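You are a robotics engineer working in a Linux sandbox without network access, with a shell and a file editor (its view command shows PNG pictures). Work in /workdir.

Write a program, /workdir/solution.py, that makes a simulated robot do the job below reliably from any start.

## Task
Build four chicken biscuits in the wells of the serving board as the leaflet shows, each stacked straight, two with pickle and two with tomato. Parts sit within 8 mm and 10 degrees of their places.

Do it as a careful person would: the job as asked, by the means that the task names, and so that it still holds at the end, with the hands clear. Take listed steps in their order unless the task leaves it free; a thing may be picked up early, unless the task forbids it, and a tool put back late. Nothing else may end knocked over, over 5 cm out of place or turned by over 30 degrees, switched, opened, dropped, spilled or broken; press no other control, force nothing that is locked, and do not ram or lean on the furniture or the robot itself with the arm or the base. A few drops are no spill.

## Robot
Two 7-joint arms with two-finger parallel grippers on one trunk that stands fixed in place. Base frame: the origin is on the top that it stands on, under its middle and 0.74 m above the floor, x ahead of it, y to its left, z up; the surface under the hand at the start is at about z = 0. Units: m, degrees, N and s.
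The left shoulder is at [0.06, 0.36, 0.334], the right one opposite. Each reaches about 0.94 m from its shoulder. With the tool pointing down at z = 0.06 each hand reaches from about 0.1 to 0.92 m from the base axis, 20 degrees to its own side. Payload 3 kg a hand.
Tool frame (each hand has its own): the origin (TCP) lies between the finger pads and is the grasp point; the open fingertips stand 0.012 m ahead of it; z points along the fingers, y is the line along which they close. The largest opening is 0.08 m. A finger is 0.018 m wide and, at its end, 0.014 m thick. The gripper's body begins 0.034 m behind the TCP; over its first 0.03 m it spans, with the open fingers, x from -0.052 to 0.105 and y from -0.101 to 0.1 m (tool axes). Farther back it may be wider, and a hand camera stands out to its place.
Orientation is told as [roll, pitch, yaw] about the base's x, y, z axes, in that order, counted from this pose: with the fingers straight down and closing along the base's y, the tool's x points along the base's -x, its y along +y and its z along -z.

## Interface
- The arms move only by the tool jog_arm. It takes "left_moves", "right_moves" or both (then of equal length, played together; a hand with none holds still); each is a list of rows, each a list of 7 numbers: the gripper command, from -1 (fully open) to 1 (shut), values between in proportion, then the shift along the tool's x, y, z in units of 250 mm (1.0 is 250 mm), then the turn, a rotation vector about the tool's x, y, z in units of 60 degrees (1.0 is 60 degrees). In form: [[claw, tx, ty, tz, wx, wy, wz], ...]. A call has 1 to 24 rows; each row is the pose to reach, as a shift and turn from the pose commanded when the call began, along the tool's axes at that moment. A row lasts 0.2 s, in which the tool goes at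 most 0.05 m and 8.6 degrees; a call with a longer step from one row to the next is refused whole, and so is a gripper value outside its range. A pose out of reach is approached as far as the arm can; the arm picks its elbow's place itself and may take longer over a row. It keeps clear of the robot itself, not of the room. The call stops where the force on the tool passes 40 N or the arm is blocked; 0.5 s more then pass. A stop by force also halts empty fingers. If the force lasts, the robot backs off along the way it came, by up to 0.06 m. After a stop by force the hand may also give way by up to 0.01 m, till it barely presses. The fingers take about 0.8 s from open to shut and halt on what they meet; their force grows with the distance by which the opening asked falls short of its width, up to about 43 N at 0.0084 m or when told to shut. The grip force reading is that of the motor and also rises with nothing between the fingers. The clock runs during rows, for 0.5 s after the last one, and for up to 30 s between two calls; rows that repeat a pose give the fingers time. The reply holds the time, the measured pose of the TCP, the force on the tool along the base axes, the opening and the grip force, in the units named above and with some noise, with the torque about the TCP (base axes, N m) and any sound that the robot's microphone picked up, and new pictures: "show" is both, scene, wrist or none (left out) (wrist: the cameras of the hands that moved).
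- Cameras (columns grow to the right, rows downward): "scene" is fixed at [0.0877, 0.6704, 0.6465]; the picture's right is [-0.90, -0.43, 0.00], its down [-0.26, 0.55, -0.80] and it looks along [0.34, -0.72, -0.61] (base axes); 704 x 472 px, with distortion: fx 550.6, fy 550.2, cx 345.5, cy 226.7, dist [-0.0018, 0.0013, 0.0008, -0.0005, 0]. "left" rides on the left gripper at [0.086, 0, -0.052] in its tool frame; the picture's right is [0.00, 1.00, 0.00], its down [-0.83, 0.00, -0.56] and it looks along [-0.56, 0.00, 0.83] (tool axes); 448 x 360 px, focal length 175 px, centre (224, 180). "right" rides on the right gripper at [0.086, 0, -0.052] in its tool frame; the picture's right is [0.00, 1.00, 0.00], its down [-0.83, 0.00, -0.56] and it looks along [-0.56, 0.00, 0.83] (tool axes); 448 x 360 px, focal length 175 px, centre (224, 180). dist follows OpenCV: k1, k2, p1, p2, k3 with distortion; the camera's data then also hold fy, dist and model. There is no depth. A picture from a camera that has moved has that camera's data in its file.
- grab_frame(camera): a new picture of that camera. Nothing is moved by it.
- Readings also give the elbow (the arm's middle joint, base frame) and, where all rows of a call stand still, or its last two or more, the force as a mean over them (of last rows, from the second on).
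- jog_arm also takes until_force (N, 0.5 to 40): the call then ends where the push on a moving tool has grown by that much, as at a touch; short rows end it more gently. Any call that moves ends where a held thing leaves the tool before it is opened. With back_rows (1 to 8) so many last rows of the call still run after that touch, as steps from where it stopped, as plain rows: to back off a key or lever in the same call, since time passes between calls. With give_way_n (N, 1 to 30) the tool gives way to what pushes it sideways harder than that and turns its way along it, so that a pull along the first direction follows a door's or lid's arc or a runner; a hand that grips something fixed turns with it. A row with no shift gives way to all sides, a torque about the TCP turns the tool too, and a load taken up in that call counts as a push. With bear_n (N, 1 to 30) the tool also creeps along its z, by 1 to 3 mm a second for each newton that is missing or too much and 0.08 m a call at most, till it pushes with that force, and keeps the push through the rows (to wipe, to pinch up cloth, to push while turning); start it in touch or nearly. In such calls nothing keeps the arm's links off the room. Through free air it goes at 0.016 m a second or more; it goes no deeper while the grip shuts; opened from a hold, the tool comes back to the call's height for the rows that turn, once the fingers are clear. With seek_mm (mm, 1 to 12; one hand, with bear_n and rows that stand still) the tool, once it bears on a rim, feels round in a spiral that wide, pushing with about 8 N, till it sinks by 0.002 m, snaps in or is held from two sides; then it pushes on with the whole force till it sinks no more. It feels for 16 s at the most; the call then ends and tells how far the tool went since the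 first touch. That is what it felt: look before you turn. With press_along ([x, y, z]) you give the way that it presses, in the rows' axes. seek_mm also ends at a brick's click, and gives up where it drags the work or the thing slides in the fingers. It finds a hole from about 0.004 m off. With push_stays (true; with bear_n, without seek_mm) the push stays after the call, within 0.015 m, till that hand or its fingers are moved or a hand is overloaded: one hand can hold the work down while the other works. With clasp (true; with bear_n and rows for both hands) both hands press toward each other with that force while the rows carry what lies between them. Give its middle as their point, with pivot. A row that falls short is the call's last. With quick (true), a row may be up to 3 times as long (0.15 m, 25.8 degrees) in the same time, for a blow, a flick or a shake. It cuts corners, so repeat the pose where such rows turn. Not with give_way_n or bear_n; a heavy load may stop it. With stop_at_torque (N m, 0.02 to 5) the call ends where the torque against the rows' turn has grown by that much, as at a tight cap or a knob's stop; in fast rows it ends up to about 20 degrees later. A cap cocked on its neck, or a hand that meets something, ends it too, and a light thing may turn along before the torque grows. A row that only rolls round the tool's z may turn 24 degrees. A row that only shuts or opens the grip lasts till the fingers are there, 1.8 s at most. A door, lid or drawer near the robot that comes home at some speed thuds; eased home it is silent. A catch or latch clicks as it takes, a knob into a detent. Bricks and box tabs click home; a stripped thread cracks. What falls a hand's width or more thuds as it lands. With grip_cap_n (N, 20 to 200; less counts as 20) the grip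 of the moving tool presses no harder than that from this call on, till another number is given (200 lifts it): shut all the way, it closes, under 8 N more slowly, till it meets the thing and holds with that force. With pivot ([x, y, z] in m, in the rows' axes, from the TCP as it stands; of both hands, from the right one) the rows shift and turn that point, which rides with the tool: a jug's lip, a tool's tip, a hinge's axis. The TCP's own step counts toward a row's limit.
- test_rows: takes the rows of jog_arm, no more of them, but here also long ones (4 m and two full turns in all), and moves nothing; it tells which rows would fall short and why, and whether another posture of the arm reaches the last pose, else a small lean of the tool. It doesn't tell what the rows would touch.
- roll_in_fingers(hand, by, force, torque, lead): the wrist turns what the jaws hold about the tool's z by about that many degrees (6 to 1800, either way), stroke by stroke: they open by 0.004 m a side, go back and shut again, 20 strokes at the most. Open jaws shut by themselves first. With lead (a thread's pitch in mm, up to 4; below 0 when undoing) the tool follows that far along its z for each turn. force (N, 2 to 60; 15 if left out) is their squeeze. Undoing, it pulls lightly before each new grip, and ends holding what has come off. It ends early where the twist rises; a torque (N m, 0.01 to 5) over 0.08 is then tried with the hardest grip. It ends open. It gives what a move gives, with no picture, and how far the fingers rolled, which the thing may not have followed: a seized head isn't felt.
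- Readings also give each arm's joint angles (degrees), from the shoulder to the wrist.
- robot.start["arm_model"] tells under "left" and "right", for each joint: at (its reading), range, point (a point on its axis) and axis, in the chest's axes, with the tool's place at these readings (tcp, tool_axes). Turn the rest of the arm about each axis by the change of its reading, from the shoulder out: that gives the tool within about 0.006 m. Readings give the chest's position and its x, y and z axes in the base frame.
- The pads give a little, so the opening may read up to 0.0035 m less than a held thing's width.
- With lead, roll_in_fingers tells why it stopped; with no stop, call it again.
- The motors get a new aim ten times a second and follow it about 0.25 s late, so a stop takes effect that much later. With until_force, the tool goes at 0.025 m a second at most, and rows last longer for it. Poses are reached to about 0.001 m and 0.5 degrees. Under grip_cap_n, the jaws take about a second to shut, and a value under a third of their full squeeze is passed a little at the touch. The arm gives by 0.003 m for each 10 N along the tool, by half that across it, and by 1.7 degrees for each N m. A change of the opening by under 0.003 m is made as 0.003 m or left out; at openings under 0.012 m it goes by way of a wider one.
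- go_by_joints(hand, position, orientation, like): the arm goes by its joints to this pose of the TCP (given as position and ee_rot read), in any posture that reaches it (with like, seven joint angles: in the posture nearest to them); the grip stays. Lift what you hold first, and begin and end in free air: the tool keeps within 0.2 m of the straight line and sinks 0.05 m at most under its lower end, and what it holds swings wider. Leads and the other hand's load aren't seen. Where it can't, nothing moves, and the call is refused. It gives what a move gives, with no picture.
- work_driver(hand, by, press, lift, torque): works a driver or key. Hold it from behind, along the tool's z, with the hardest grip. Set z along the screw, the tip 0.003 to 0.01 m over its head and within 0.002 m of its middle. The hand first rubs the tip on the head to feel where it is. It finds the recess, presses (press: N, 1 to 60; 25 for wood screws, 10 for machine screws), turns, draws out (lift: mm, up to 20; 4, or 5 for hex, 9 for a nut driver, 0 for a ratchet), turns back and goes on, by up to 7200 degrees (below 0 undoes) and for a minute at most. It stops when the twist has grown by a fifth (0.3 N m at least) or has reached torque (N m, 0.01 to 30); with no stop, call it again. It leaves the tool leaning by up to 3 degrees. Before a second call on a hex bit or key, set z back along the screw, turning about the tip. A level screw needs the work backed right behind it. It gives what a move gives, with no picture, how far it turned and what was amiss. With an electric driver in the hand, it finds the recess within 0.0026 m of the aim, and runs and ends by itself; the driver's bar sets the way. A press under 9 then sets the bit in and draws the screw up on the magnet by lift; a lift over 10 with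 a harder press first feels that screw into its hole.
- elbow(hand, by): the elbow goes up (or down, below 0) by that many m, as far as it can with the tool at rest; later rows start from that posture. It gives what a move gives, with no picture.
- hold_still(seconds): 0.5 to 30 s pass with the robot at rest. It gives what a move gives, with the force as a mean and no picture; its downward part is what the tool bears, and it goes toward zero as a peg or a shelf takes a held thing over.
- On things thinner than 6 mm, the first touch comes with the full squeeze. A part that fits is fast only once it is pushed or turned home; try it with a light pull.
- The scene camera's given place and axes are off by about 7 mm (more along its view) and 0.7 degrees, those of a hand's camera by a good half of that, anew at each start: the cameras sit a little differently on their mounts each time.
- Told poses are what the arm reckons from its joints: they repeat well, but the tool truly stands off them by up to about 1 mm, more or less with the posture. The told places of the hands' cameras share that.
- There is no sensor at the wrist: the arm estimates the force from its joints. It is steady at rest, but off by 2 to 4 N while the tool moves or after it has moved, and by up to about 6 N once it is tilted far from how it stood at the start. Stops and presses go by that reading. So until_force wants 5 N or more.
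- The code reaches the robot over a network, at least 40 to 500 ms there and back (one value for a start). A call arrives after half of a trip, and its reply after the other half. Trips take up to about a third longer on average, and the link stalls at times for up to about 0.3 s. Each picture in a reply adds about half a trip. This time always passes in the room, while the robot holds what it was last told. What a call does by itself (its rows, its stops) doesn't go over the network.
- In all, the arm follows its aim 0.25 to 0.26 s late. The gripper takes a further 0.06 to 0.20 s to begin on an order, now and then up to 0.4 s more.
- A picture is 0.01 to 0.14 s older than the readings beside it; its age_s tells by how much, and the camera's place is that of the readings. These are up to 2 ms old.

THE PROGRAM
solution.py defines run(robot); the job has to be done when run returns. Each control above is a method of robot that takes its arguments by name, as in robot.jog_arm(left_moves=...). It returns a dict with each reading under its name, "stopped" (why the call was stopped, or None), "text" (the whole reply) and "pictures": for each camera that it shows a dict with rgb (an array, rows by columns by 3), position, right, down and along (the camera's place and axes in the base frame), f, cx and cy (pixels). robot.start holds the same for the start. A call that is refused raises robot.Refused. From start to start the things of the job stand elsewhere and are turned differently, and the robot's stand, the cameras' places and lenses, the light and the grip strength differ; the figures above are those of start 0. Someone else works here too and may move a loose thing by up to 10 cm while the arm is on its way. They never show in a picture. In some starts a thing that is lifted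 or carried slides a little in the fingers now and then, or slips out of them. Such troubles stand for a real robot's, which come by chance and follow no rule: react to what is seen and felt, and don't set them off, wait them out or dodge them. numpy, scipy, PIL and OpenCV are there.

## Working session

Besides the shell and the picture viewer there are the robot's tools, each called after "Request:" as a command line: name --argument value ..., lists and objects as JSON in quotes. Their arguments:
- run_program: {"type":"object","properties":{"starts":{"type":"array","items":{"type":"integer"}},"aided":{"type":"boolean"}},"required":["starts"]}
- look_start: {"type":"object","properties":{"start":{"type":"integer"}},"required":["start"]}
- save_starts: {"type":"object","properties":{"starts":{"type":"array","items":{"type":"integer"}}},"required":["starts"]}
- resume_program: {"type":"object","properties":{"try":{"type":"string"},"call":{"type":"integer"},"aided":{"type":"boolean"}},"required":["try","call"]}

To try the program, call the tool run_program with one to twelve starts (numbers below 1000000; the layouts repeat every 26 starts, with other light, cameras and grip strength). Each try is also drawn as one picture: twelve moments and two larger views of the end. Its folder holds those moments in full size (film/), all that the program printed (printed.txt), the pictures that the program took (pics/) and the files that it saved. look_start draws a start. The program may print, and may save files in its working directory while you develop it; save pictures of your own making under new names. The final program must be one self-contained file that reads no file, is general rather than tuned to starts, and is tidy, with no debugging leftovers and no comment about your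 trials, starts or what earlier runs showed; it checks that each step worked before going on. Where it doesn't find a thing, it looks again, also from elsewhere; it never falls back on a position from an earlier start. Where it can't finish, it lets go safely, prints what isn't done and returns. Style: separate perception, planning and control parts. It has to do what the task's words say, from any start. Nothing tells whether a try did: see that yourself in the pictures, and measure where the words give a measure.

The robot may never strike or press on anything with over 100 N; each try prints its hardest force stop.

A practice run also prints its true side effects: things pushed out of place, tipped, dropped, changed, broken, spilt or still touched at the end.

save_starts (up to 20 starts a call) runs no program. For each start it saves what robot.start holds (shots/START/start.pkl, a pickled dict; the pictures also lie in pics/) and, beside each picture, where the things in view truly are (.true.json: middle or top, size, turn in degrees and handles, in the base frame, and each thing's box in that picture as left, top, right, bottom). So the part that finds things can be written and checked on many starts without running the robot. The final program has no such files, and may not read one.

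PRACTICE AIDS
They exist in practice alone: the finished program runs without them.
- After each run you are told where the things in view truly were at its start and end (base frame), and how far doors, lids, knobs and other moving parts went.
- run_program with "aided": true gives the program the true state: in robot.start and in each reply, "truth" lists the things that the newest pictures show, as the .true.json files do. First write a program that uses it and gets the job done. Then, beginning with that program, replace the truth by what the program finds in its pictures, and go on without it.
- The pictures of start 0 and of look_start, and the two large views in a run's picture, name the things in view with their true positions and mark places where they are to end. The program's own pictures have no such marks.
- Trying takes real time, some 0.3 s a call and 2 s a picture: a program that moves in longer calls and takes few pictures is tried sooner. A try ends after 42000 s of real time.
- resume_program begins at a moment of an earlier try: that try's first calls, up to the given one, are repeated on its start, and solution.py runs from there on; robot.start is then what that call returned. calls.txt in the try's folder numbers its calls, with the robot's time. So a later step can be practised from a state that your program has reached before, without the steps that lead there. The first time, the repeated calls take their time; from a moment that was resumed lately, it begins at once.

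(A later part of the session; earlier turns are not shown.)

```bash
cd /workdir && for d in $(ls -d runs/* | tail -6); do echo $d; grep "^#" $d/out.txt; done
```

```text
runs/011_start0
# tomato k 4 change None 0.6/2.7/1.1 0.3/2.9/1.2 -7.1/11.7/1.5S 0.0/0.0/1.1 0.0/0.1/1.1 0.0/0.0/1.1
# pickle k 7 change None 0.7/2.7/1.3 -0.6/3.1/1.3 0.3/2.8/1.5S 0.3/2.1/1.7S -0.3/3.5/1.7S 0.3/2.4/1.1 0.7/2.8/2.0S -2.1/5.2/1.6S 0.7/2.1/1.2 0.3/2.7/1.4 0.0/1.7/1.7S 0.3/2.9/1.7S 0.7/2.9/1.7S 0.3/2.1/1.4 0.7/1.7/1.2 0.3/2.9/1.2 0.7/2.3/1.2 0.3/2.2/1.4 -7.1/11.9/1.6S -0.3/0.9/1.4S -0.3/0.7/1.1 0.0/0.1/1.1
runs/011_start2
# tomato k 4 change 9 1.1/2.4/1.3 1.1/2.8/1.8 1.1/2.6/1.3 1.1/2.5/1.3 1.1/3.0/1.3 1.1/2.8/1.2 1.1/2.4/1.3 1.1/3.2/1.3 1.1/2.7/1.3 1.1/2.6/1.3 1.1/2.7/1.3 1.1/2.2/1.5 1.1/3.0/1.3 1.1/3.0/1.3 1.1/2.9/1.3 1.1/2.5/1.3 1.1/2.5/1.3 1.1/2.4/1.2 1.1/2.9/1.3 1.1/2.6/1.3 1.1/2.7/1.3 1.1/2.4/1.3 1.1/2.5/1.2 1.1/2.9/1.4 1.1/2.7/1.3 1.1/2.1/1.7 1.1/3.4/1.3 1.1/2.9/1.3 1.1/2.9/1.5 1.1/2.4/1.3 1.1/2.8/1.3 1.1/2.4/1.5 1.1/2.1/1.3 1.1/2.3/1.2 1.1/2.9/1.5 1.1/2.7/1.4 1.1/2.5/1.2 1.1/2.8/1.3 1.1/2.3/1.3 1.1/2.9/1.3 1.1/2.7/1.3 1.1/2.6/1.3 1.1/2.5/1.4 1.1/2.6/1.3 1.1/2.7/1.3 1.1/2.5/1.3 1.1/1.9/1.3 1.1/2.6/1.7 1.1/2.2/1.3 1.1/2.6/1.3 1.1/2.2/1.3 1.1/2.3/1.3 1.1/2.7/1.3 1.1/2.2/1.3 1.1/2.9/1.3 1.1/2.5/1.3 1.1/2.8/1.3 1.1/2.6/1.3 1.1/2.6/1.4 1.1/1.8/1.3
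# pickle k 6 change 9 1.0/2.4/1.3 0.7/2.3/1.3 0.7/2.7/1.3 0.7/2.1/1.3 0.5/2.2/1.3 0.5/3.6/1.3 0.5/1.4/1.7 0.2/1.7/1.6S -4.7/13.2/1.9S 0.5/1.3/1.3 -6.0/8.9/1.6S -5.8/9.5/1.5S 0.5/0.2/1.3 -0.4/1.7/1.3 -6.0/9.9/1.7S 0.5/1.0/1.3 -6.0/10.0/1.6S 0.2/0.9/1.5 -0.6/6.1/1.3 0.2/1.3/1.3 0.5/1.4/1.4 -0.9/0.6/1.5S
runs/011_start3
# tomato k 5 change None -0.3/18.8/1.1 0.2/0.9/0.9 0.5/0.1/1.7 0.5/0.1/1.0
# pickle k 8 change None -0.8/5.2/1.3S -4.6/10.6/1.4S 0.6/1.6/1.0 0.3/1.8/1.0 -5.1/9.2/1.3S -0.5/1.5/1.4S 0.3/1.5/1.2 -0.5/1.9/1.4S 0.3/1.0/1.1 -0.5/1.3/1.4S 0.3/1.2/1.1
runs/011_start4
# tomato k 4.5 change 9.5 -0.8/22.4/1.6 0.2/1.3/1.1 0.5/0.8/1.0 -0.0/2.1/1.1 0.4/1.1/1.1 -3.7/15.8/1.1 0.4/0.0/1.1 0.4/0.0/1.1 0.4/0.2/1.0
# pickle k 7 change 9.5 1.2/3.0/1.0 1.4/2.9/1.4 1.6/3.0/1.1 1.7/3.2/1.1 1.7/2.8/1.1 1.2/3.6/1.3 1.4/2.8/1.0 1.4/2.2/1.0 1.4/3.2/1.0 1.4/2.5/1.1 1.6/3.0/1.1 1.6/2.8/1.1 1.6/2.6/1.0 1.6/2.9/1.0 1.0/3.2/1.1 1.4/3.1/1.1 1.4/2.4/1.1 1.4/3.1/1.3 1.4/2.9/1.0 1.4/3.8/1.0 1.4/2.5/1.1 1.4/3.1/1.1 1.6/3.0/1.1 1.6/2.9/1.0 1.6/2.5/1.0 1.6/2.9/1.1 1.4/2.4/1.1 1.0/3.3/1.2 1.2/3.2/1.0 1.2/2.9/1.1 1.4/2.9/1.1 1.4/2.8/1.0 1.4/2.8/1.1 1.6/2.6/1.1 1.4/2.2/1.5 1.4/3.0/1.0 1.6/3.0/1.0 1.4/3.3/1.0 1.6/3.1/1.1 1.6/3.6/1.1 1.6/2.8/1.1 1.6/3.2/1.0 1.6/2.9/1.0 1.6/2.9/1.1 1.0/3.4/1.1 1.2/3.3/1.3 1.2/2.9/1.2 1.4/2.9/1.2 1.4/2.7/1.1 1.4/3.2/1.1 1.4/2.5/1.2 1.4/3.1/1.1 1.6/3.3/1.1 1.4/2.6/1.1 1.6/3.0/1.1 1.6/2.3/1.0 1.6/3.2/1.1 1.6/3.2/1.1 1.4/2.6/1.1 1.6/3.3/1.0
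runs/011_start6
# tomato k 5 change 9.5 1.2/4.3/1.1 -5.4/14.5/1.3S -0.0/0.1/1.0 -0.0/0.1/1.0 -0.0/0.0/1.1
# pickle k 8 change 9.5 -0.6/5.0/1.3S 0.7/3.5/1.0 0.7/3.5/1.0 0.7/3.5/1.0 0.7/4.0/1.0 0.7/3.4/1.1 0.7/3.6/1.1 0.7/2.9/1.0 0.7/2.7/1.0 0.8/3.3/1.1 0.8/3.2/1.0 0.8/3.6/1.0 0.8/2.7/1.2 0.8/3.2/1.1 0.8/3.0/1.0 0.8/3.2/1.0 0.8/2.8/1.0 0.8/3.3/1.1 0.8/3.2/1.0 0.8/2.9/1.0 0.8/3.2/1.2 0.8/3.8/1.1 0.8/3.1/1.2 0.8/3.4/1.0 0.8/3.0/1.1 0.7/3.2/1.1 0.8/3.8/1.0 0.8/3.7/1.1 0.8/3.4/1.1 0.8/3.5/1.0 0.8/3.5/1.0 0.8/3.7/1.3 0.8/2.7/1.0 0.8/3.4/1.2 0.8/2.9/1.1 0.8/3.6/1.0 0.8/3.3/1.0 0.8/3.3/1.1 0.8/2.9/1.0 0.7/3.0/1.0 0.8/3.4/1.1 0.8/3.0/1.0 0.8/3.2/1.0 0.8/3.6/1.1 0.8/2.7/1.0 0.8/3.5/1.0 0.8/3.4/1.1 0.8/3.2/1.1 0.8/3.6/1.2 0.8/3.1/1.1 0.8/3.1/1.1 0.8/3.0/1.0 0.8/3.0/1.0 0.8/3.5/1.0 0.8/3.1/1.0 0.8/2.8/1.0 0.8/3.5/1.1 0.7/3.3/1.0 0.8/3.8/1.1 0.8/3.3/1.0
runs/011_start8
# tomato k 4.5 change None -4.4/12.4/1.4S 0.2/0.0/1.1 0.2/0.0/1.1 0.2/0.1/1.0
# pickle k 7 change None 1.0/3.4/1.1 -1.2/4.7/1.3S 1.1/3.3/1.1 -5.0/10.8/1.4S 0.4/1.9/1.1 -5.5/9.8/1.5S 0.4/1.0/1.2 -0.5/0.8/1.3S 0.2/0.1/1.6S
```

```bash
cd /workdir; ls; ls runs tmp; cat tmp/lib0.py; echo ------; cat tmp/body.py; cat tmp/mont.py
```

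```text
pics
runs
shots
solution.py
start0
tmp
runs:
003_start9
004_start0
005_start0
006_start0
007_start0
008_start0
008_start3
008_start6
008_start8
009_start0
009_start2
009_start3
009_start4
009_start6
009_start8
010_start3
011_start0
011_start2
011_start3
011_start4
011_start6
011_start8

tmp:
a.png
body.py
lib0.py
m0.png
m1.png
m2.png
mont.py
import numpy as np, pickle, cv2
from scipy.spatial.transform import Rotation as Rot
R0=np.diag([-1.,1.,-1.])
def rot(rpy): return Rot.from_euler('xyz',rpy,degrees=True).as_matrix()@R0
class Bot:
    def __init__(s,robot):
        s.r=robot; s.last=robot.start; s.claw={'left':-1.,'right':-1.}; s.log=[]
        s.cmd={h:s.pose(h) for h in ('left','right')}
    def pose(s,h): return np.array(s.last[h+'_position']),rot(s.last[h+'_ee_rot'])
    def rows(s,h,p,rpy,n=None,step=0.04,claw=None):
        p0,r0=s.cmd[h]
        d=r0.T@(np.array(p)-p0); w=Rot.from_matrix(r0.T@rot(rpy)).as_rotvec(degrees=True)
        m=int(max(1,np.ceil(np.linalg.norm(d)/step),np.ceil(np.linalg.norm(w)/8)))
        if n is None: return m
        if claw is not None: s.claw[h]=claw
        return [[s.claw[h],*(d*k/n/0.25),*(w*k/n/60)] for k in range(1,n+1)]
    def go(s,show=None,step=0.04,claw=None,hold=0,kw={},**t):
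        n=max(s.rows(h,*v,step=step) for h,v in t.items())
        a={h+'_moves':s.rows(h,*v,n=n,claw=claw) for h,v in t.items()}
        for k in a: a[k]=[[float(x) for x in r] for r in a[k]+[a[k][-1]]*hold]
        if show: a['show']=show
        s.last=s.r.jog_arm(**a,**kw)
        for h,v in t.items():
            s.cmd[h]=(np.array(v[0],float),rot(v[1])) if not s.last['stopped'] and np.linalg.norm(s.pose(h)[0]-v[0])<0.004 else s.pose(h)
            L=s.last
            print(h,np.round(v[0],4),v[1],'->',L[h+'_position'],L[h+'_ee_rot'],'F',L[h+'_contact_force'],'w',L[h+'_grip_width'],L[h+'_gripper_force'],'t',L['time_s'],L['stopped'])
        s.log.append(s.last)
        return s.last
    def save(s): pickle.dump(s.log,open('log.pkl','wb'))
def claw(w): return 1-2*w/0.08
def grip(b,h,w,n=4,show=None,**kw):
    b.claw[h]=claw(w)
    if show: kw['show']=show
    b.last=b.r.jog_arm(**{h+'_moves':[[claw(w),0,0,0,0,0,0]]*n},**kw)
    L=b.last; b.log.append(L)
    print('  ask %.4f'%w,'w',L[h+'_grip_width'],'F',L[h+'_gripper_force'],L[h+'_contact_force'],L[h+'_position'],L['time_s'],L['stopped'], L.get('sound'))
def near(b,xy):
    T=b.last['truth']
    t=min(T,key=lambda t:np.hypot(t['centre'][0]-xy[0],t['centre'][1]-xy[1]))
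    print('   truth',t['name'],t['centre'],t['size'],t['tilt'],t['yaw'])
    return t
------
PLAN={0.5846:(4,7,None),0.6099:(5,8,None),0.4765:(4.5,7,None),0.5538:(4,6,9),0.6417:(5,8,9.5),0.5431:(4.5,7,9.5)}
def run(robot):
    import builtins
    f=open('out.txt','w'); global print
    print=lambda *a: (builtins.print(*a,file=f),f.flush())
    b=Bot(robot)
    kt,kp,ch=PLAN[robot.start['left_position'][0]]
    b.go(left=([0.40,0.28,0.25],[0,0,0]),right=([0.38,-0.25,0.28],[0,0,0]),show='both')
    h='right'; T=b.last['truth']
    for name,D,z,k in [('tomato',0.048,0.0186,kt),('pickle',0.042,0.0186,kp)]:
        xy=max([t['centre'][:2] for t in T if name in t['name']])
        for i in range(2):
            b.go(**{h:([*xy,0.06],[0,0,0])},claw=claw(D+0.008),show='wrist')
            xy=min([t['centre'][:2] for t in b.last['truth'] if name in t['name']],key=lambda c:np.hypot(c[0]-xy[0],c[1]-xy[1]))
        b.go(**{h:([*xy,z+0.01],[0,0,0])},step=0.02)
        b.go(**{h:([*xy,z],[0,0,0])},step=0.005,hold=1)
        out=[]; low=0; w=D-k/1000
        for rep in range(60):
            b.last=robot.jog_arm(right_moves=[[claw(w+ch/1000 if ch else D+0.008),0,0,0,0,0,0]])
            t0=b.last['time_s']
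            L=robot.jog_arm(right_moves=[[claw(w),0,0,0,0,0,0]])
            out.append('%.1f/%.1f/%.1f%s'%(1000*(L['right_grip_width']-w),L['right_gripper_force'],L['time_s']-t0,'S' if L['stopped'] else ''))
            low=low+1 if L['right_gripper_force']<1.6 else 0
            if low>2: break
        print('#',name,'k',k,'change',ch,' '.join(out))
        b.last=robot.jog_arm(right_moves=[[claw(D+0.008),0,0,0,0,0,0]])
        b.claw[h]=claw(D+0.008); b.cmd[h]=b.pose(h)
        b.go(**{h:([*xy,0.06],[0,0,0])})
import cv2,glob,numpy as np,sys
def mont(fs,out='tmp/a.png',cols=3,scale=1):
    ims=[]
    for f in fs:
        im=cv2.imread(f); im=cv2.resize(im,None,fx=scale,fy=scale,interpolation=cv2.INTER_CUBIC); cv2.putText(im,f.split('/')[-1],(5,im.shape[0]-8),0,0.6,(0,255,0),2); ims.append(im)
    while len(ims)%cols: ims.append(ims[0]*0)
    cv2.imwrite(out,np.vstack([np.hstack(ims[i:i+cols]) for i in range(0,len(ims),cols)]))
if __name__=='__main__':
    mont(sys.argv[3:],cols=int(sys.argv[1]),scale=float(sys.argv[2]))
```

View /workdir/start0/pics/000_scene.png

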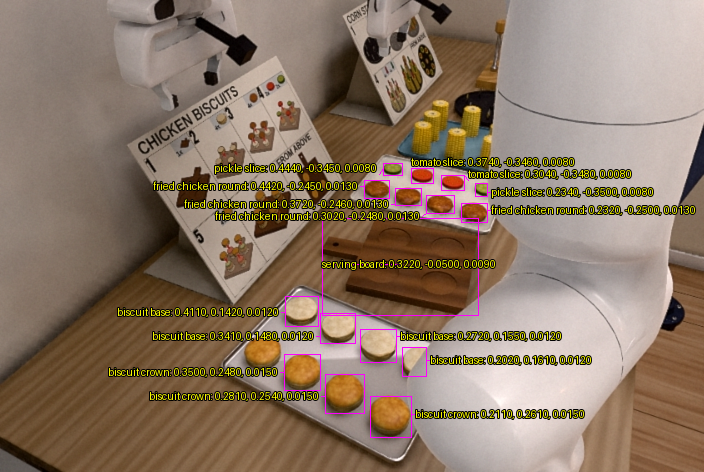

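```bash
cd /workdir; for d in runs/008_* runs/009_* runs/010_* runs/011_*; do echo "== $d"; grep -h '^#' $d/out.txt $d/printed.txt 2>/dev/null | cut -c1-420; done
```

```text
== runs/008_start0
== runs/008_start3
== runs/008_start6
== runs/008_start8
== runs/009_start0
# tomato k 5 cap None 1.0/4.9/1.1 1.0/4.2/1.3 1.0/4.3/1.2 1.0/3.5/1.2 1.0/4.1/1.2 1.0/4.1/1.1 1.0/4.5/1.1 1.3/4.2/1.3 1.0/4.2/1.1 1.3/4.1/1.2 1.3/4.0/1.2 1.3/4.1/1.2 1.3/3.8/1.2 1.3/4.0/1.4 1.0/4.6/1.1 1.0/4.0/1.5 1.3/4.0/1.1 1.3/4.2/1.1 1.3/4.1/1.2 1.0/3.8/1.2 1.0/4.3/1.2 1.3/4.3/1.6 1.0/4.4/1.1 1.3/4.8/1.3
# pickle k 8 cap None 1.0/2.9/1.4 0.7/2.7/1.4 0.4/3.7/1.3 0.4/3.9/1.3 0.4/2.5/2.1S 0.4/3.3/1.3 0.1/2.9/1.6S -0.2/11.5/1.1 -0.2/1.3/1.4S -0.2/0.9/1.3S 0.1/0.2/1.3 0.1/1.1/1.3 0.1/0.0/1.9S -1.8/2.4/1.1 0.1/0.6/1.2 0.1/0.0/2.0 -1.8/2.4/1.1 0.4/0.2/1.1 1.0/0.0/2.1 0.4/0.6/1.1 -1.8/1.6/1.2 0.4/0.3/1.2 -1.8/1.9/1.2 0.4/0.6/1.2
== runs/009_start2
# tomato k 0.6 cap None -0.1/0.9/1.3 0.1/0.2/1.3 0.1/0.5/1.3 0.1/0.2/1.3 0.4/0.3/5.9 -1.8/2.0/1.5 0.4/0.6/5.9 -1.8/2.2/1.5 0.4/0.2/1.1 -1.8/2.2/1.5 0.4/0.4/1.3 -1.5/2.2/1.2 0.4/0.0/1.3 -1.8/2.6/1.5 0.4/0.6/1.2 -1.8/1.8/1.5 -1.5/18.9/1.2 0.1/0.0/1.3 0.1/0.0/1.3 0.1/0.0/1.3 0.1/0.1/1.3 0.1/0.0/1.7 0.1/0.1/1.3 0.1/0.0/1.3
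# pickle k 0.8 cap None 0.4/0.3/1.3 0.9/0.1/2.6 0.1/0.4/1.3 0.1/0.5/1.3 0.4/0.3/5.9 0.4/0.1/1.3 0.4/0.0/1.3 1.2/0.0/2.2 0.4/0.8/5.9 0.4/0.2/5.9 0.4/0.3/5.9 -1.8/1.7/1.3 0.4/0.2/5.9 0.4/0.4/6.0 0.4/0.1/5.8 -1.8/2.3/1.2 0.4/0.4/1.2 0.4/0.8/1.3 0.4/0.1/5.9 1.2/0.1/2.2 0.4/0.5/5.9 0.4/0.8/5.9 0.4/0.0/1.4 1.2/0.1/2.3
== runs/009_start3
# tomato k 6 cap None 1.5/5.1/1.7 10.1/0.0/1.8S 0.4/1.3/1.0 -0.2/2.5/0.9 0.4/1.7/1.2 -0.4/2.3/1.2S 0.4/1.8/0.9 -0.4/2.5/1.2S 0.4/1.9/0.9 -0.2/2.5/0.9 0.4/2.0/1.0 -0.2/2.4/1.0 0.4/1.3/1.0 -4.2/11.9/1.3S 0.1/0.9/1.1 0.1/0.4/0.9 0.1/0.0/1.0 0.1/0.1/1.0 0.1/0.0/1.0 0.1/0.1/1.0 0.1/0.1/1.1 0.1/0.2/1.0 0.1/0.0/1.0 0.1/0.0/1.0
# pickle k 10 cap None -4.2/11.4/1.6S -5.0/10.2/1.3S 0.4/1.8/1.0 0.1/2.1/1.0 0.4/1.9/1.0 0.1/2.2/1.1 0.1/2.4/1.0 0.7/1.2/1.0 -5.0/9.5/1.3S 0.4/1.9/0.9 -0.4/1.8/1.4S 0.4/2.0/0.9 -0.4/1.2/1.4S 0.4/1.9/1.0 -0.4/1.5/1.5S 0.4/1.0/1.2 -0.4/1.1/1.5S 0.4/1.3/1.1 -0.4/1.7/1.4S 0.4/2.1/0.9 -0.4/1.2/1.6S 0.4/1.8/1.0 -0.4/1.3/1.5S 0.7/1.5/1.0
== runs/009_start4
# tomato k 4 cap None 1.2/2.9/1.1 1.2/2.8/1.1 1.4/2.7/1.8 1.4/2.2/1.1 1.4/2.1/1.1 0.9/3.8/1.1 1.1/3.4/1.1 1.2/3.0/1.1 1.4/2.5/1.0 1.4/3.1/1.0 0.0/4.8/1.7 0.9/2.9/1.3 0.9/2.9/1.1 0.9/2.7/1.0 0.9/2.4/1.1 0.9/2.7/1.1 0.9/2.8/1.0 0.9/2.9/1.2 0.9/2.6/1.1 0.9/3.2/1.1 0.9/2.4/1.1 0.9/2.2/1.2 0.9/2.9/1.0 0.9/3.3/1.0
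# pickle k 6.5 cap None 1.4/2.9/1.1 1.4/2.7/1.1 1.2/2.6/1.3 1.2/2.4/1.2 1.2/3.0/1.1 1.2/2.4/1.1 1.2/3.0/1.1 1.2/2.7/1.0 1.2/2.9/1.1 1.2/2.8/1.1 1.2/2.7/1.1 1.2/2.6/1.0 1.2/3.0/1.0 1.2/2.7/1.1 1.2/2.9/1.3 1.2/3.1/1.0 1.2/2.9/1.0 1.2/3.0/1.0 1.2/2.8/1.1 1.2/2.3/1.3 1.2/2.5/1.2 1.2/2.6/1.2 1.2/2.9/1.0 1.2/3.2/1.1
== runs/009_start6
# tomato k 1.5 cap 20 -0.1/1.2/1.3 0.3/0.5/1.0 -1.1/3.1/1.0 -1.1/3.3/1.1 0.1/1.2/1.0 -1.2/3.0/1.0 0.1/1.2/1.1 -1.2/3.0/1.0 0.1/0.9/1.0 -1.4/2.2/1.3 0.1/1.4/1.0 -1.1/3.2/1.0 0.1/1.8/1.1 -1.1/3.1/1.0 -1.2/2.8/1.0 0.0/1.6/1.1 0.3/1.0/1.0 -1.1/3.0/1.0 0.1/1.3/1.0 0.3/1.3/1.0 -1.1/3.6/1.0 0.1/1.1/1.1 -1.1/3.9/1.0 0.0/1.6/1.0
# pickle k 2 cap 20 -0.2/0.8/1.4S 0.0/0.8/1.1 -1.5/0.7/1.4 0.0/1.5/1.0 0.2/0.6/1.0 -1.5/0.6/1.4 0.0/0.7/1.1 0.2/0.7/1.2 -1.1/2.2/1.2 0.0/1.2/1.0 0.2/0.9/1.0 -1.3/2.1/1.2 -1.5/1.3/1.4 -0.1/0.3/1.1 0.0/0.1/1.2 0.2/0.7/1.1 -1.5/0.9/1.5 -1.0/1.6/1.0 -0.2/0.7/1.3S 0.0/1.4/1.0 -1.5/1.7/1.3 -0.2/0.0/1.4S 0.0/1.0/1.0 0.2/1.3/1.0
== runs/009_start8
# tomato k 5 cap 20 -0.7/16.9/1.5 -0.2/0.2/1.3 0.2/0.5/2.3 0.3/0.2/5.7 0.2/0.0/1.0 0.2/0.5/1.1 -0.0/0.6/1.3 0.2/0.4/5.6 -0.4/0.7/1.3 -0.0/0.5/1.1 0.2/0.6/5.7 0.3/0.4/5.6 0.2/0.2/1.3 0.2/0.4/5.7 -0.0/0.4/1.5 -0.1/0.4/1.1 0.3/0.1/5.6 0.2/0.1/1.4 -0.2/0.2/1.3 0.2/0.5/5.6 0.3/0.3/5.6 0.4/0.0/1.2 0.4/0.1/1.3 0.4/0.0/1.3
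# pickle k 8 cap 20 -4.7/11.5/1.9S 0.1/3.3/1.2 0.3/1.7/1.4 -5.3/9.8/1.5S -0.5/1.8/1.7S 0.2/1.1/1.4 -1.0/1.8/1.5S 0.1/2.6/1.3 -5.7/9.7/1.5S -0.5/1.4/1.5S 0.2/1.2/1.2 -0.5/1.4/1.6S 0.3/0.7/1.2 -0.5/1.5/1.6S -0.5/1.6/1.6S 0.3/1.3/1.3 0.1/1.9/1.2 0.5/1.0/1.2 -0.5/1.1/1.5S 0.3/0.9/1.3 -0.5/1.4/1.6S 0.2/2.1/1.2 -0.5/1.3/1.6S -0.5/1.1/1.5S
== runs/010_start3
# every row is in reach ['stopped', 'text', 'every row is in reach', 'truth', 'pictures']
# ['stopped', 'text', 'time_s', 'left_position', 'left_ee_rot', 'left_contact_force', 'left_mean force', 'left_wrist_torque', 'left_grip_width', 'left_gripper_force', 'left_joint angles', 'left_elbow', 'right_position', 'right_ee_rot', 'right_contact_force', 'right_mean force', 'right_wrist_torque', 'right_grip_width', 'right_gripper_force', 'right_joint angles', 'right_elbow', 'chest position', 'chest axes', 'truth'
# tomato
# -0.1/1.7/1.3S -0.1/1.6/2.4 | open 0.3
# 0.7/1.4/1.2 0.7/1.7/2.2 | open -0.0
# 0.4/1.3/1.3 0.4/1.8/2.3 | open -0.3
# -0.1/1.6/1.3S -0.1/2.1/2.2 | open 0.3
# 0.4/1.7/1.3 0.4/1.3/2.2 | open -0.0
# 0.4/1.6/1.2 0.4/1.5/2.2 | open -0.3
# 0.1/2.7/0.8 -0.4/1.9/1.4S | open -0.0
# 0.1/0.5/1.2 0.1/0.9/2.2 | open -0.3
# -1.5/2.4/1.2 -1.5/2.3/2.1 | open -0.0
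# -0.1/0.5/1.3 -0.1/0.2/2.2 | open 0.3
# -0.1/0.4/0.8 -0.1/0.4/1.7 | open 0.3
# -0.1/0.1/1.2 -0.1/0.0/2.2 | open 0.3
# -0.1/0.1/1.2 -0.1/0.0/2.2 | open 0.3
# -0.1/0.2/1.3 -0.1/0.0/2.2 | open 0.3
# pickle
# -0.2/0.0/1.6S 0.1/0.7/2.6 | open 0.3
# -0.7/0.4/1.2S -0.7/1.4/2.2 | open 0.3
# -1.0/0.9/1.3S -1.0/0.9/2.4 | open 0.1
# -0.7/0.8/1.3S -1.0/1.3/2.2 | open 0.1
# -0.7/1.4/1.2S -1.0/1.1/2.1 | open 0.1
# -0.7/1.5/1.2S -0.7/0.6/2.1 | open 0.3
# -0.7/0.9/1.2S -1.0/0.7/2.1 | open 0.1
# -0.7/1.4/1.4S -1.0/1.2/2.3 | open 0.3
# -0.7/0.7/1.2S -0.7/1.5/2.1 | open 0.3
# -0.7/1.5/1.3S -1.0/0.9/2.2 | open 0.1
# -1.3/1.5/1.2 -1.8/0.7/2.2 | open 0.3
# 0.3/0.1/1.3 0.3/0.1/2.2 | open 0.3
# 0.3/0.2/1.2 0.3/0.2/2.2 | open 0.3
# 0.3/0.1/1.3 0.3/0.0/2.5 | open 0.3
== runs/011_start0
# tomato k 4 change None 0.6/2.7/1.1 0.3/2.9/1.2 -7.1/11.7/1.5S 0.0/0.0/1.1 0.0/0.1/1.1 0.0/0.0/1.1
# pickle k 7 change None 0.7/2.7/1.3 -0.6/3.1/1.3 0.3/2.8/1.5S 0.3/2.1/1.7S -0.3/3.5/1.7S 0.3/2.4/1.1 0.7/2.8/2.0S -2.1/5.2/1.6S 0.7/2.1/1.2 0.3/2.7/1.4 0.0/1.7/1.7S 0.3/2.9/1.7S 0.7/2.9/1.7S 0.3/2.1/1.4 0.7/1.7/1.2 0.3/2.9/1.2 0.7/2.3/1.2 0.3/2.2/1.4 -7.1/11.9/1.6S -0.3/0.9/1.4S -0.3/0.7/1.1 0.0/0.1/1.1
== runs/011_start2
# tomato k 4 change 9 1.1/2.4/1.3 1.1/2.8/1.8 1.1/2.6/1.3 1.1/2.5/1.3 1.1/3.0/1.3 1.1/2.8/1.2 1.1/2.4/1.3 1.1/3.2/1.3 1.1/2.7/1.3 1.1/2.6/1.3 1.1/2.7/1.3 1.1/2.2/1.5 1.1/3.0/1.3 1.1/3.0/1.3 1.1/2.9/1.3 1.1/2.5/1.3 1.1/2.5/1.3 1.1/2.4/1.2 1.1/2.9/1.3 1.1/2.6/1.3 1.1/2.7/1.3 1.1/2.4/1.3 1.1/2.5/1.2 1.1/2.9/1.4 1.1/2.7/1.3 1.1/2.1/1.7 1.1/3.4/1.3 1.1/2.9/1.3 1.1/2.9/1.5 1.1/2.4/1.3 1.1/2.8/1.3 1.1/2.4/1.5 1.1/2.1/1.3 1.
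# pickle k 6 change 9 1.0/2.4/1.3 0.7/2.3/1.3 0.7/2.7/1.3 0.7/2.1/1.3 0.5/2.2/1.3 0.5/3.6/1.3 0.5/1.4/1.7 0.2/1.7/1.6S -4.7/13.2/1.9S 0.5/1.3/1.3 -6.0/8.9/1.6S -5.8/9.5/1.5S 0.5/0.2/1.3 -0.4/1.7/1.3 -6.0/9.9/1.7S 0.5/1.0/1.3 -6.0/10.0/1.6S 0.2/0.9/1.5 -0.6/6.1/1.3 0.2/1.3/1.3 0.5/1.4/1.4 -0.9/0.6/1.5S
== runs/011_start3
# tomato k 5 change None -0.3/18.8/1.1 0.2/0.9/0.9 0.5/0.1/1.7 0.5/0.1/1.0
# pickle k 8 change None -0.8/5.2/1.3S -4.6/10.6/1.4S 0.6/1.6/1.0 0.3/1.8/1.0 -5.1/9.2/1.3S -0.5/1.5/1.4S 0.3/1.5/1.2 -0.5/1.9/1.4S 0.3/1.0/1.1 -0.5/1.3/1.4S 0.3/1.2/1.1
== runs/011_start4
# tomato k 4.5 change 9.5 -0.8/22.4/1.6 0.2/1.3/1.1 0.5/0.8/1.0 -0.0/2.1/1.1 0.4/1.1/1.1 -3.7/15.8/1.1 0.4/0.0/1.1 0.4/0.0/1.1 0.4/0.2/1.0
# pickle k 7 change 9.5 1.2/3.0/1.0 1.4/2.9/1.4 1.6/3.0/1.1 1.7/3.2/1.1 1.7/2.8/1.1 1.2/3.6/1.3 1.4/2.8/1.0 1.4/2.2/1.0 1.4/3.2/1.0 1.4/2.5/1.1 1.6/3.0/1.1 1.6/2.8/1.1 1.6/2.6/1.0 1.6/2.9/1.0 1.0/3.2/1.1 1.4/3.1/1.1 1.4/2.4/1.1 1.4/3.1/1.3 1.4/2.9/1.0 1.4/3.8/1.0 1.4/2.5/1.1 1.4/3.1/1.1 1.6/3.0/1.1 1.6/2.9/1.0 1.6/2.5/1.0 1.6/2.9/1.1 1.4/2.4/1.1 1.0/3.3/1.2 1.2/3.2/1.0 1.2/2.9/1.1 1.4/2.9/1.1 1.4/2.8/1.0 1.4/2.8/1.1 
== runs/011_start6
# tomato k 5 change 9.5 1.2/4.3/1.1 -5.4/14.5/1.3S -0.0/0.1/1.0 -0.0/0.1/1.0 -0.0/0.0/1.1
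# pickle k 8 change 9.5 -0.6/5.0/1.3S 0.7/3.5/1.0 0.7/3.5/1.0 0.7/3.5/1.0 0.7/4.0/1.0 0.7/3.4/1.1 0.7/3.6/1.1 0.7/2.9/1.0 0.7/2.7/1.0 0.8/3.3/1.1 0.8/3.2/1.0 0.8/3.6/1.0 0.8/2.7/1.2 0.8/3.2/1.1 0.8/3.0/1.0 0.8/3.2/1.0 0.8/2.8/1.0 0.8/3.3/1.1 0.8/3.2/1.0 0.8/2.9/1.0 0.8/3.2/1.2 0.8/3.8/1.1 0.8/3.1/1.2 0.8/3.4/1.0 0.8/3.0/1.1 0.7/3.2/1.1 0.8/3.8/1.0 0.8/3.7/1.1 0.8/3.4/1.1 0.8/3.5/1.0 0.8/3.5/1.0 0.8/3.7/1.3 0.8/2.7/1.
== runs/011_start8
# tomato k 4.5 change None -4.4/12.4/1.4S 0.2/0.0/1.1 0.2/0.0/1.1 0.2/0.1/1.0
# pickle k 7 change None 1.0/3.4/1.1 -1.2/4.7/1.3S 1.1/3.3/1.1 -5.0/10.8/1.4S 0.4/1.9/1.1 -5.5/9.8/1.5S 0.4/1.0/1.2 -0.5/0.8/1.3S 0.2/0.1/1.6S
```

```bash
cd /workdir; for d in runs/005_* runs/006_* runs/007_*; do echo "== $d"; grep -h 'ask\|truth' $d/printed.txt | awk '{ if ($1=="ask") print $1,$2,$4,$6,$13,$14,$15,$16,$17; else print $2,$3,$7,$8,$9}' | head -70 | paste -sd'|' | cut -c1-2500; done; ls runs/008_start0; head -c 1500 runs/008_start0/printed.txt
```

```text
== runs/005_start0
ask 0.0570 0.057 0.1     |ask 0.0600 0.0601 0.1     |ask 0.0560 0.0561 0.1     |ask 0.0600 0.0601 0.0     |ask 0.0550 0.0549 0.1     |ask 0.0600 0.0601 0.1     |ask 0.0540 0.0539 0.2     |ask 0.0600 0.0601 0.1     |ask 0.0530 0.0533 1.4     |ask 0.0600 0.0601 0.1     |ask 0.0520 0.053 3.6     |ask 0.0600 0.0601 0.0     |ask 0.0510 0.0527 8.2     |ask 0.0660 0.0657 0.1     |ask 0.0570 0.0567 0.0     |ask 0.0600 0.0598 0.1     |ask 0.0560 0.0558 0.1     |ask 0.0600 0.0598 0.0     |ask 0.0550 0.0546 0.1     |ask 0.0600 0.0598 0.1     |ask 0.0540 0.0536 0.1     |ask 0.0600 0.0598 0.1     |ask 0.0530 0.0533 2.3     |ask 0.0600 0.0605 0.1     |ask 0.0520 0.0533 3.4     |ask 0.0600 0.0601 0.1     |ask 0.0510 0.053 8.0     |ask 0.0600 0.0598 0.0     |ask 0.0500 0.0527 11.9     |ask 0.0600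 0.0598 0.0     |ask 0.0490 0.0527 16.4     |ask 0.0600 0.0595 0.1     |ask 0.0480 0.0524 20.8     |ask 0.0660 0.0667 0.0     |ask 0.0570 0.057 0.1     |ask 0.0610 0.0611 0.0     |ask 0.0560 0.0561 0.1     |ask 0.0610 0.0611 0.0     |ask 0.0550 0.0549 0.1     |ask 0.0610 0.0611 0.1     |ask 0.0540 0.0542 1.4     |ask 0.0610 0.0614 0.0     |ask 0.0530 0.0521 6.3     |ask 0.0610 0.0611 0.1     |ask 0.0520 0.053 3.4     |ask 0.0610 0.0611 0.1     |ask 0.0510 0.0524 6.1     |ask 0.0610 0.0614 0.1     |ask 0.0500 0.0521 7.0     |ask 0.0610 0.0611 0.1     |ask 0.0490 0.0515 10.0     |ask 0.0670 0.0673 0.0     |ask 0.0500 0.0505 0.0     |ask 0.0540 0.0542 0.1     |ask 0.0490 0.0493 0.0     |ask 0.0540 0.0542 0.0     |ask 0.0480 0.0484 0.2     |ask 0.0540 0.0542 0.2     |ask 0.0470 0.048 0.1     |ask 0.0540 0.0542 0.2     |ask 0.0460 0.0391 10.4 row 4 (right hand): the|ask 0.0540 0.0539 0.1     |ask 0.0450 0.045 0.1     |ask 0.0540 0.0539 0.1     |ask 0.0440 0.044 0.0     |ask 0.0600 0.0598 0.1     |ask 0.0440 0.044 0.0     |ask 0.0480 0.048 0.3     |ask 0.0430 0.0428 0.1     |ask 0.0480 0.048 0.2     
== runs/006_start0
ask 0.0475 0.048 0.2 9.3 None None  |ask 0.0475 0.048 0.1 10.5 None None  |tomato slice [0.048, 0.048, 0.008]|tomato slice [0.048, 0.048, 0.008]|ask 0.0600 0.0601 0.1 14.0 None None  |ask 0.0470 0.0471 0.5 17.8 None None  |ask 0.0470 0.0471 0.2 19.0 None None  |tomato slice [0.048, 0.048, 0.008]|tomato slice [0.048, 0.048, 0.008]|ask 0.0600 0.0601 0.1 24.1 None None  |ask 0.0465 0.0465 1.2 27.8 stopped in row 1|ask 0.0465 0.0465 1.3 28.9 None None  |tomato slice [0.048, 0.048, 0.008]|tomato slice [0.048, 0.048, 0.008]|ask 0.0600 0.0605 0.1 34.0 None None  |ask 0.0475 0.0474 0.0 43.2 None None  |ask 0.0475 0.0474 0.0 44.4 None None  |tomato slice [0.048, 0.048, 0.008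]|tomato slice [0.048, 0.048, 0.008]|ask 0.0600 0.0605 0.1 48.1 None None  |ask 0.0470 0.0474 0.0 51.8 None None  |ask 0.0470 0.0474 0.0 52.9 None None  |tomato slice [0.048, 0.048, 0.008]|tomato slice [0.048, 0.048, 0.008]|ask 0.0600 0.0605 0.0 56.4 None None  |ask 0.0465 0.0465 0.0 60.1 None None  |ask 0.0465 0.0465 0.0 61.2 None None  |tomato slice [0.048, 0.048, 0.008]|tomato slice [0.048, 0.048, 0.008]|ask 0.0600 0.0605 0.0 64.8 None None  |ask 0.0410 0.0415 0.1 71.8 None None  |ask 0.0410 0.0415 0.0 73.0 None None  |pickle slice [0.042, 0.042, 0.008]|pickle slice [0.042, 0.042, 0.008]|ask 0.0540 0.0542 0.1 76.5 None None  |ask 0.0400 0.0403 0.0 80.1 None None  |ask 0.0400 0.0403 0.0 81.3 None None  |pickle slice [0.042, 0.042, 0.008]|pickle slice [0.042, 0.042, 0.008]|ask 0.0540 0.0542 0.0 84.8 None None  |ask 0.0390 0.04 0.1 89.5 None None  |ask 0.0390 0.0394 0.8 91.2 None None  |pickle slice [0.042, 0.042, 0.008]|pickle slice [0.042, 0.042, 0.008]|ask 0.0540 0.0542 0.0 96.3 None None  |ask 0.0410 0.0425 5.2 103.7 None None  |ask 0.0410 0.0425 5.5 104.9 None None  |pickle slice [0.042, 0.042, 0.008]|pickle slice [0.042, 0.042, 0.008]|ask 0.0540 0.0536 0.0 108.4 None None  |ask 0.0400 0.0415 8.7 112.4 None None  |ask 0.0400 0.0415 7.8 113.6 None None  |pickle slice [0.042, 0.042, 0.008]|pickle slice [0.042, 0.042, 0.008]|ask 0.0540 0.0542 0.1 117.1 None None  |ask 0.0390 0.0412 8.4 120.9 None None  |ask 0.0390 0.0412 8.3 122.1 None None  |pickle slice [0.042, 0.042, 0.008]|pickle slice [0.042, 0.042, 0.008]|ask 0.0540 0.0542 0.1 125.6 None None  
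== runs/007_start0
ask 0.0450 w F F 1.9 dt 1.3 ||ask 0.0450 w F 0.0450 F 2.5 dt 1.4|ask 0.0450 w F F 1.8 dt 1.3 ||ask 0.0450 w F F 2.6 dt 1.3 ||ask 0.0450 w F 0.0450 F 0.1 dt 1.3|ask 0.0440 w F F 0.1 dt 1.4 ||ask 0.0440 w F F 0.0 dt 1.3 ||ask 0.0440 w F F 0.0 dt 1.3 ||ask 0.0440 w F F 0.1 dt 1.4 ||ask 0.0440 w F F 0.1 dt 1.3 ||ask 0.0430 w F F 0.1 dt 1.3 ||ask 0.0430 w F F 0.1 dt 1.4 ||ask 0.0430 w F F 0.0 dt 1.3 ||ask 0.0430 w F F 0.1 dt 1.3 ||ask 0.0430 w F F 0.1 dt 1.4 ||ask 0.0465 w F F 0.1 dt 1.3 ||ask 0.0465 w F F 0.1 dt 1.3 ||ask 0.0465 w F F 0.1 dt 1.4 ||ask 0.0465 w F F 0.0 dt 1.3 ||ask 0.0465 w F F 0.0 dt 1.4 ||ask 0.0460 w F F 0.0 dt 1.4 ||ask 0.0460 w F F 0.0 dt 1.4 ||ask 0.0460 w F F 0.2 dt 1.3 ||ask 0.0460 w F F 0.0 dt 1.4 ||ask 0.0460 w F F 0.1 dt 1.4 ||ask 0.0370 w F F 1.8 dt 1.3 ||ask 0.0370 w F 0.0360 F 3.0 dt 1.3|ask 0.0370 w F F 1.9 dt 1.3 ||ask 0.0370 w F 0.0372 F 2.3 dt 1.4|ask 0.0370 w F F 1.6 dt 1.3 ||ask 0.0360 w F F 2.5 dt 1.3 ||ask 0.0360 w F F 2.1 dt 1.4 ||ask 0.0360 w F F 2.6 dt 1.4 ||ask 0.0360 w F 0.0363 F 2.4 dt 1.4|ask 0.0360 w F 0.0363 F 2.0 dt 1.3|ask 0.0350 w F F 1.9 dt 1.3 ||ask 0.0350 w F F 2.5 dt 1.4 ||ask 0.0350 w F F 0.1 dt 0.6 STOP|ask 0.0350 w F F 0.9 dt 1.3 ||ask 0.0350 w F 0.0353 F 0.6 dt 1.4|ask 0.0390 w F F 0.0 dt 1.3 ||ask 0.0390 w F F 0.0 dt 1.3 ||ask 0.0390 w F F 0.0 dt 1.4 ||ask 0.0390 w F F 0.0 dt 1.3 ||ask 0.0390 w F F 0.0 dt 1.3 ||ask 0.0380 w F F 0.1 dt 1.4 ||ask 0.0380 w F F 0.1 dt 1.4 ||ask 0.0380 w F F 0.2 dt 1.3 ||ask 0.0380 w F F 0.0 dt 1.4 ||ask 0.0380 w F F 0.1 dt 1.4 |
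calls.txt
film
film.png
pics
printed.txt
solution.py
left [0.4  0.28 0.25] [0, 0, 0] -> [0.3998, 0.2801, 0.2499] [-0.1, -0.2, 0.0] F [-0.5, -1.3, 0.6] w 0.08 0.1 t 2.1 None
right [ 0.38 -0.25  0.28] [0, 0, 0] -> [0.3796, -0.2503, 0.2798] [-0.1, 0.1, -0.2] F [1.0, -0.4, 0.6] w 0.08 0.1 t 2.1 None
tomato [0.374, -0.346]
right [ 0.374 -0.346  0.06 ] [0, 0, 0] -> [0.3734, -0.3459, 0.0599] [0.1, 0.2, -0.1] F [-0.8, 0.9, 1.3] w 0.0601 0.2 t 4.6 None
right [ 0.374  -0.346   0.0268] [0, 0, 0] -> [0.374, -0.3464, 0.027] [0.0, 0.2, -0.1] F [-0.2, 0.8, 2.6] w 0.0601 0.1 t 5.7 None
right [ 0.374  -0.346   0.0168] [0, 0, 0] -> [0.3737, -0.3463, 0.0168] [0.0, 0.2, -0.1] F [0.5, 0.4, 2.0] w 0.0601 0.0 t 7.1 None
direct  k=1.0 | 0.1/0.8/1.1  | 0.4/0.4/1.1  | 0.1/0.0/1.8  | 0.1/0.0/1.2  | 0.1/0.1/1.2  | 0.1/0.1/1.2 
moving  k=1.0 | 0.1/0.0/1.7  | 0.1/0.2/1.9  | 0.1/0.1/1.9  | 0.1/0.2/1.7  | 0.1/0.0/1.7  | 0.1/0.0/1.8 
two     k=1.0 | 0.1/0.1/1.5  | 0.1/0.0/1.8  | 0.1/0.1/1.3  | 0.1/0.0/1.3  | 0.1/0.0/1.3  | 0.1/0.1/1.7 
moving  k=2.0 | -0.1/0.0/1.7  | -0.1/0.1/1.8  | -0.1/0.0/1.8  | -0.1/0.0/1.8  | -0.1/0.0/1.8  | -0.1/0.1/1.8 
two     k=2.0 | -0.1/0.0/1.3  | -0.1/0.1/1.3  | -0.1/0.0/1.3  | -0.1/0.1/1.4  | -0.1/0.1/1.4  | -0.1/0.0/1.4 
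direct  k=2.0 | -0.1/0.1/1.2  | -0.1/0.1/1.2  | -0.1/0.0/1.4  | -0.1/0.1/1.3  | -0.1/0.0/1.1  | -0.1/0.1/1.1 
moving  k=3.0 | 0.0/0.0/1.7  | 0.0/0.0/1.8  | 0.0/0.0/1.8  | 0.0/0.0/1.8  | 0.0/0.2/1.7  | 0.0/0.1/1.7 
right [ 0.374 -0.346  0.06 ] [0, 0, 0] -> [0.3744, -0.3462, 0.0606] [0.0, -0.1, 0.0] F [0.1, 0.9, -0
```

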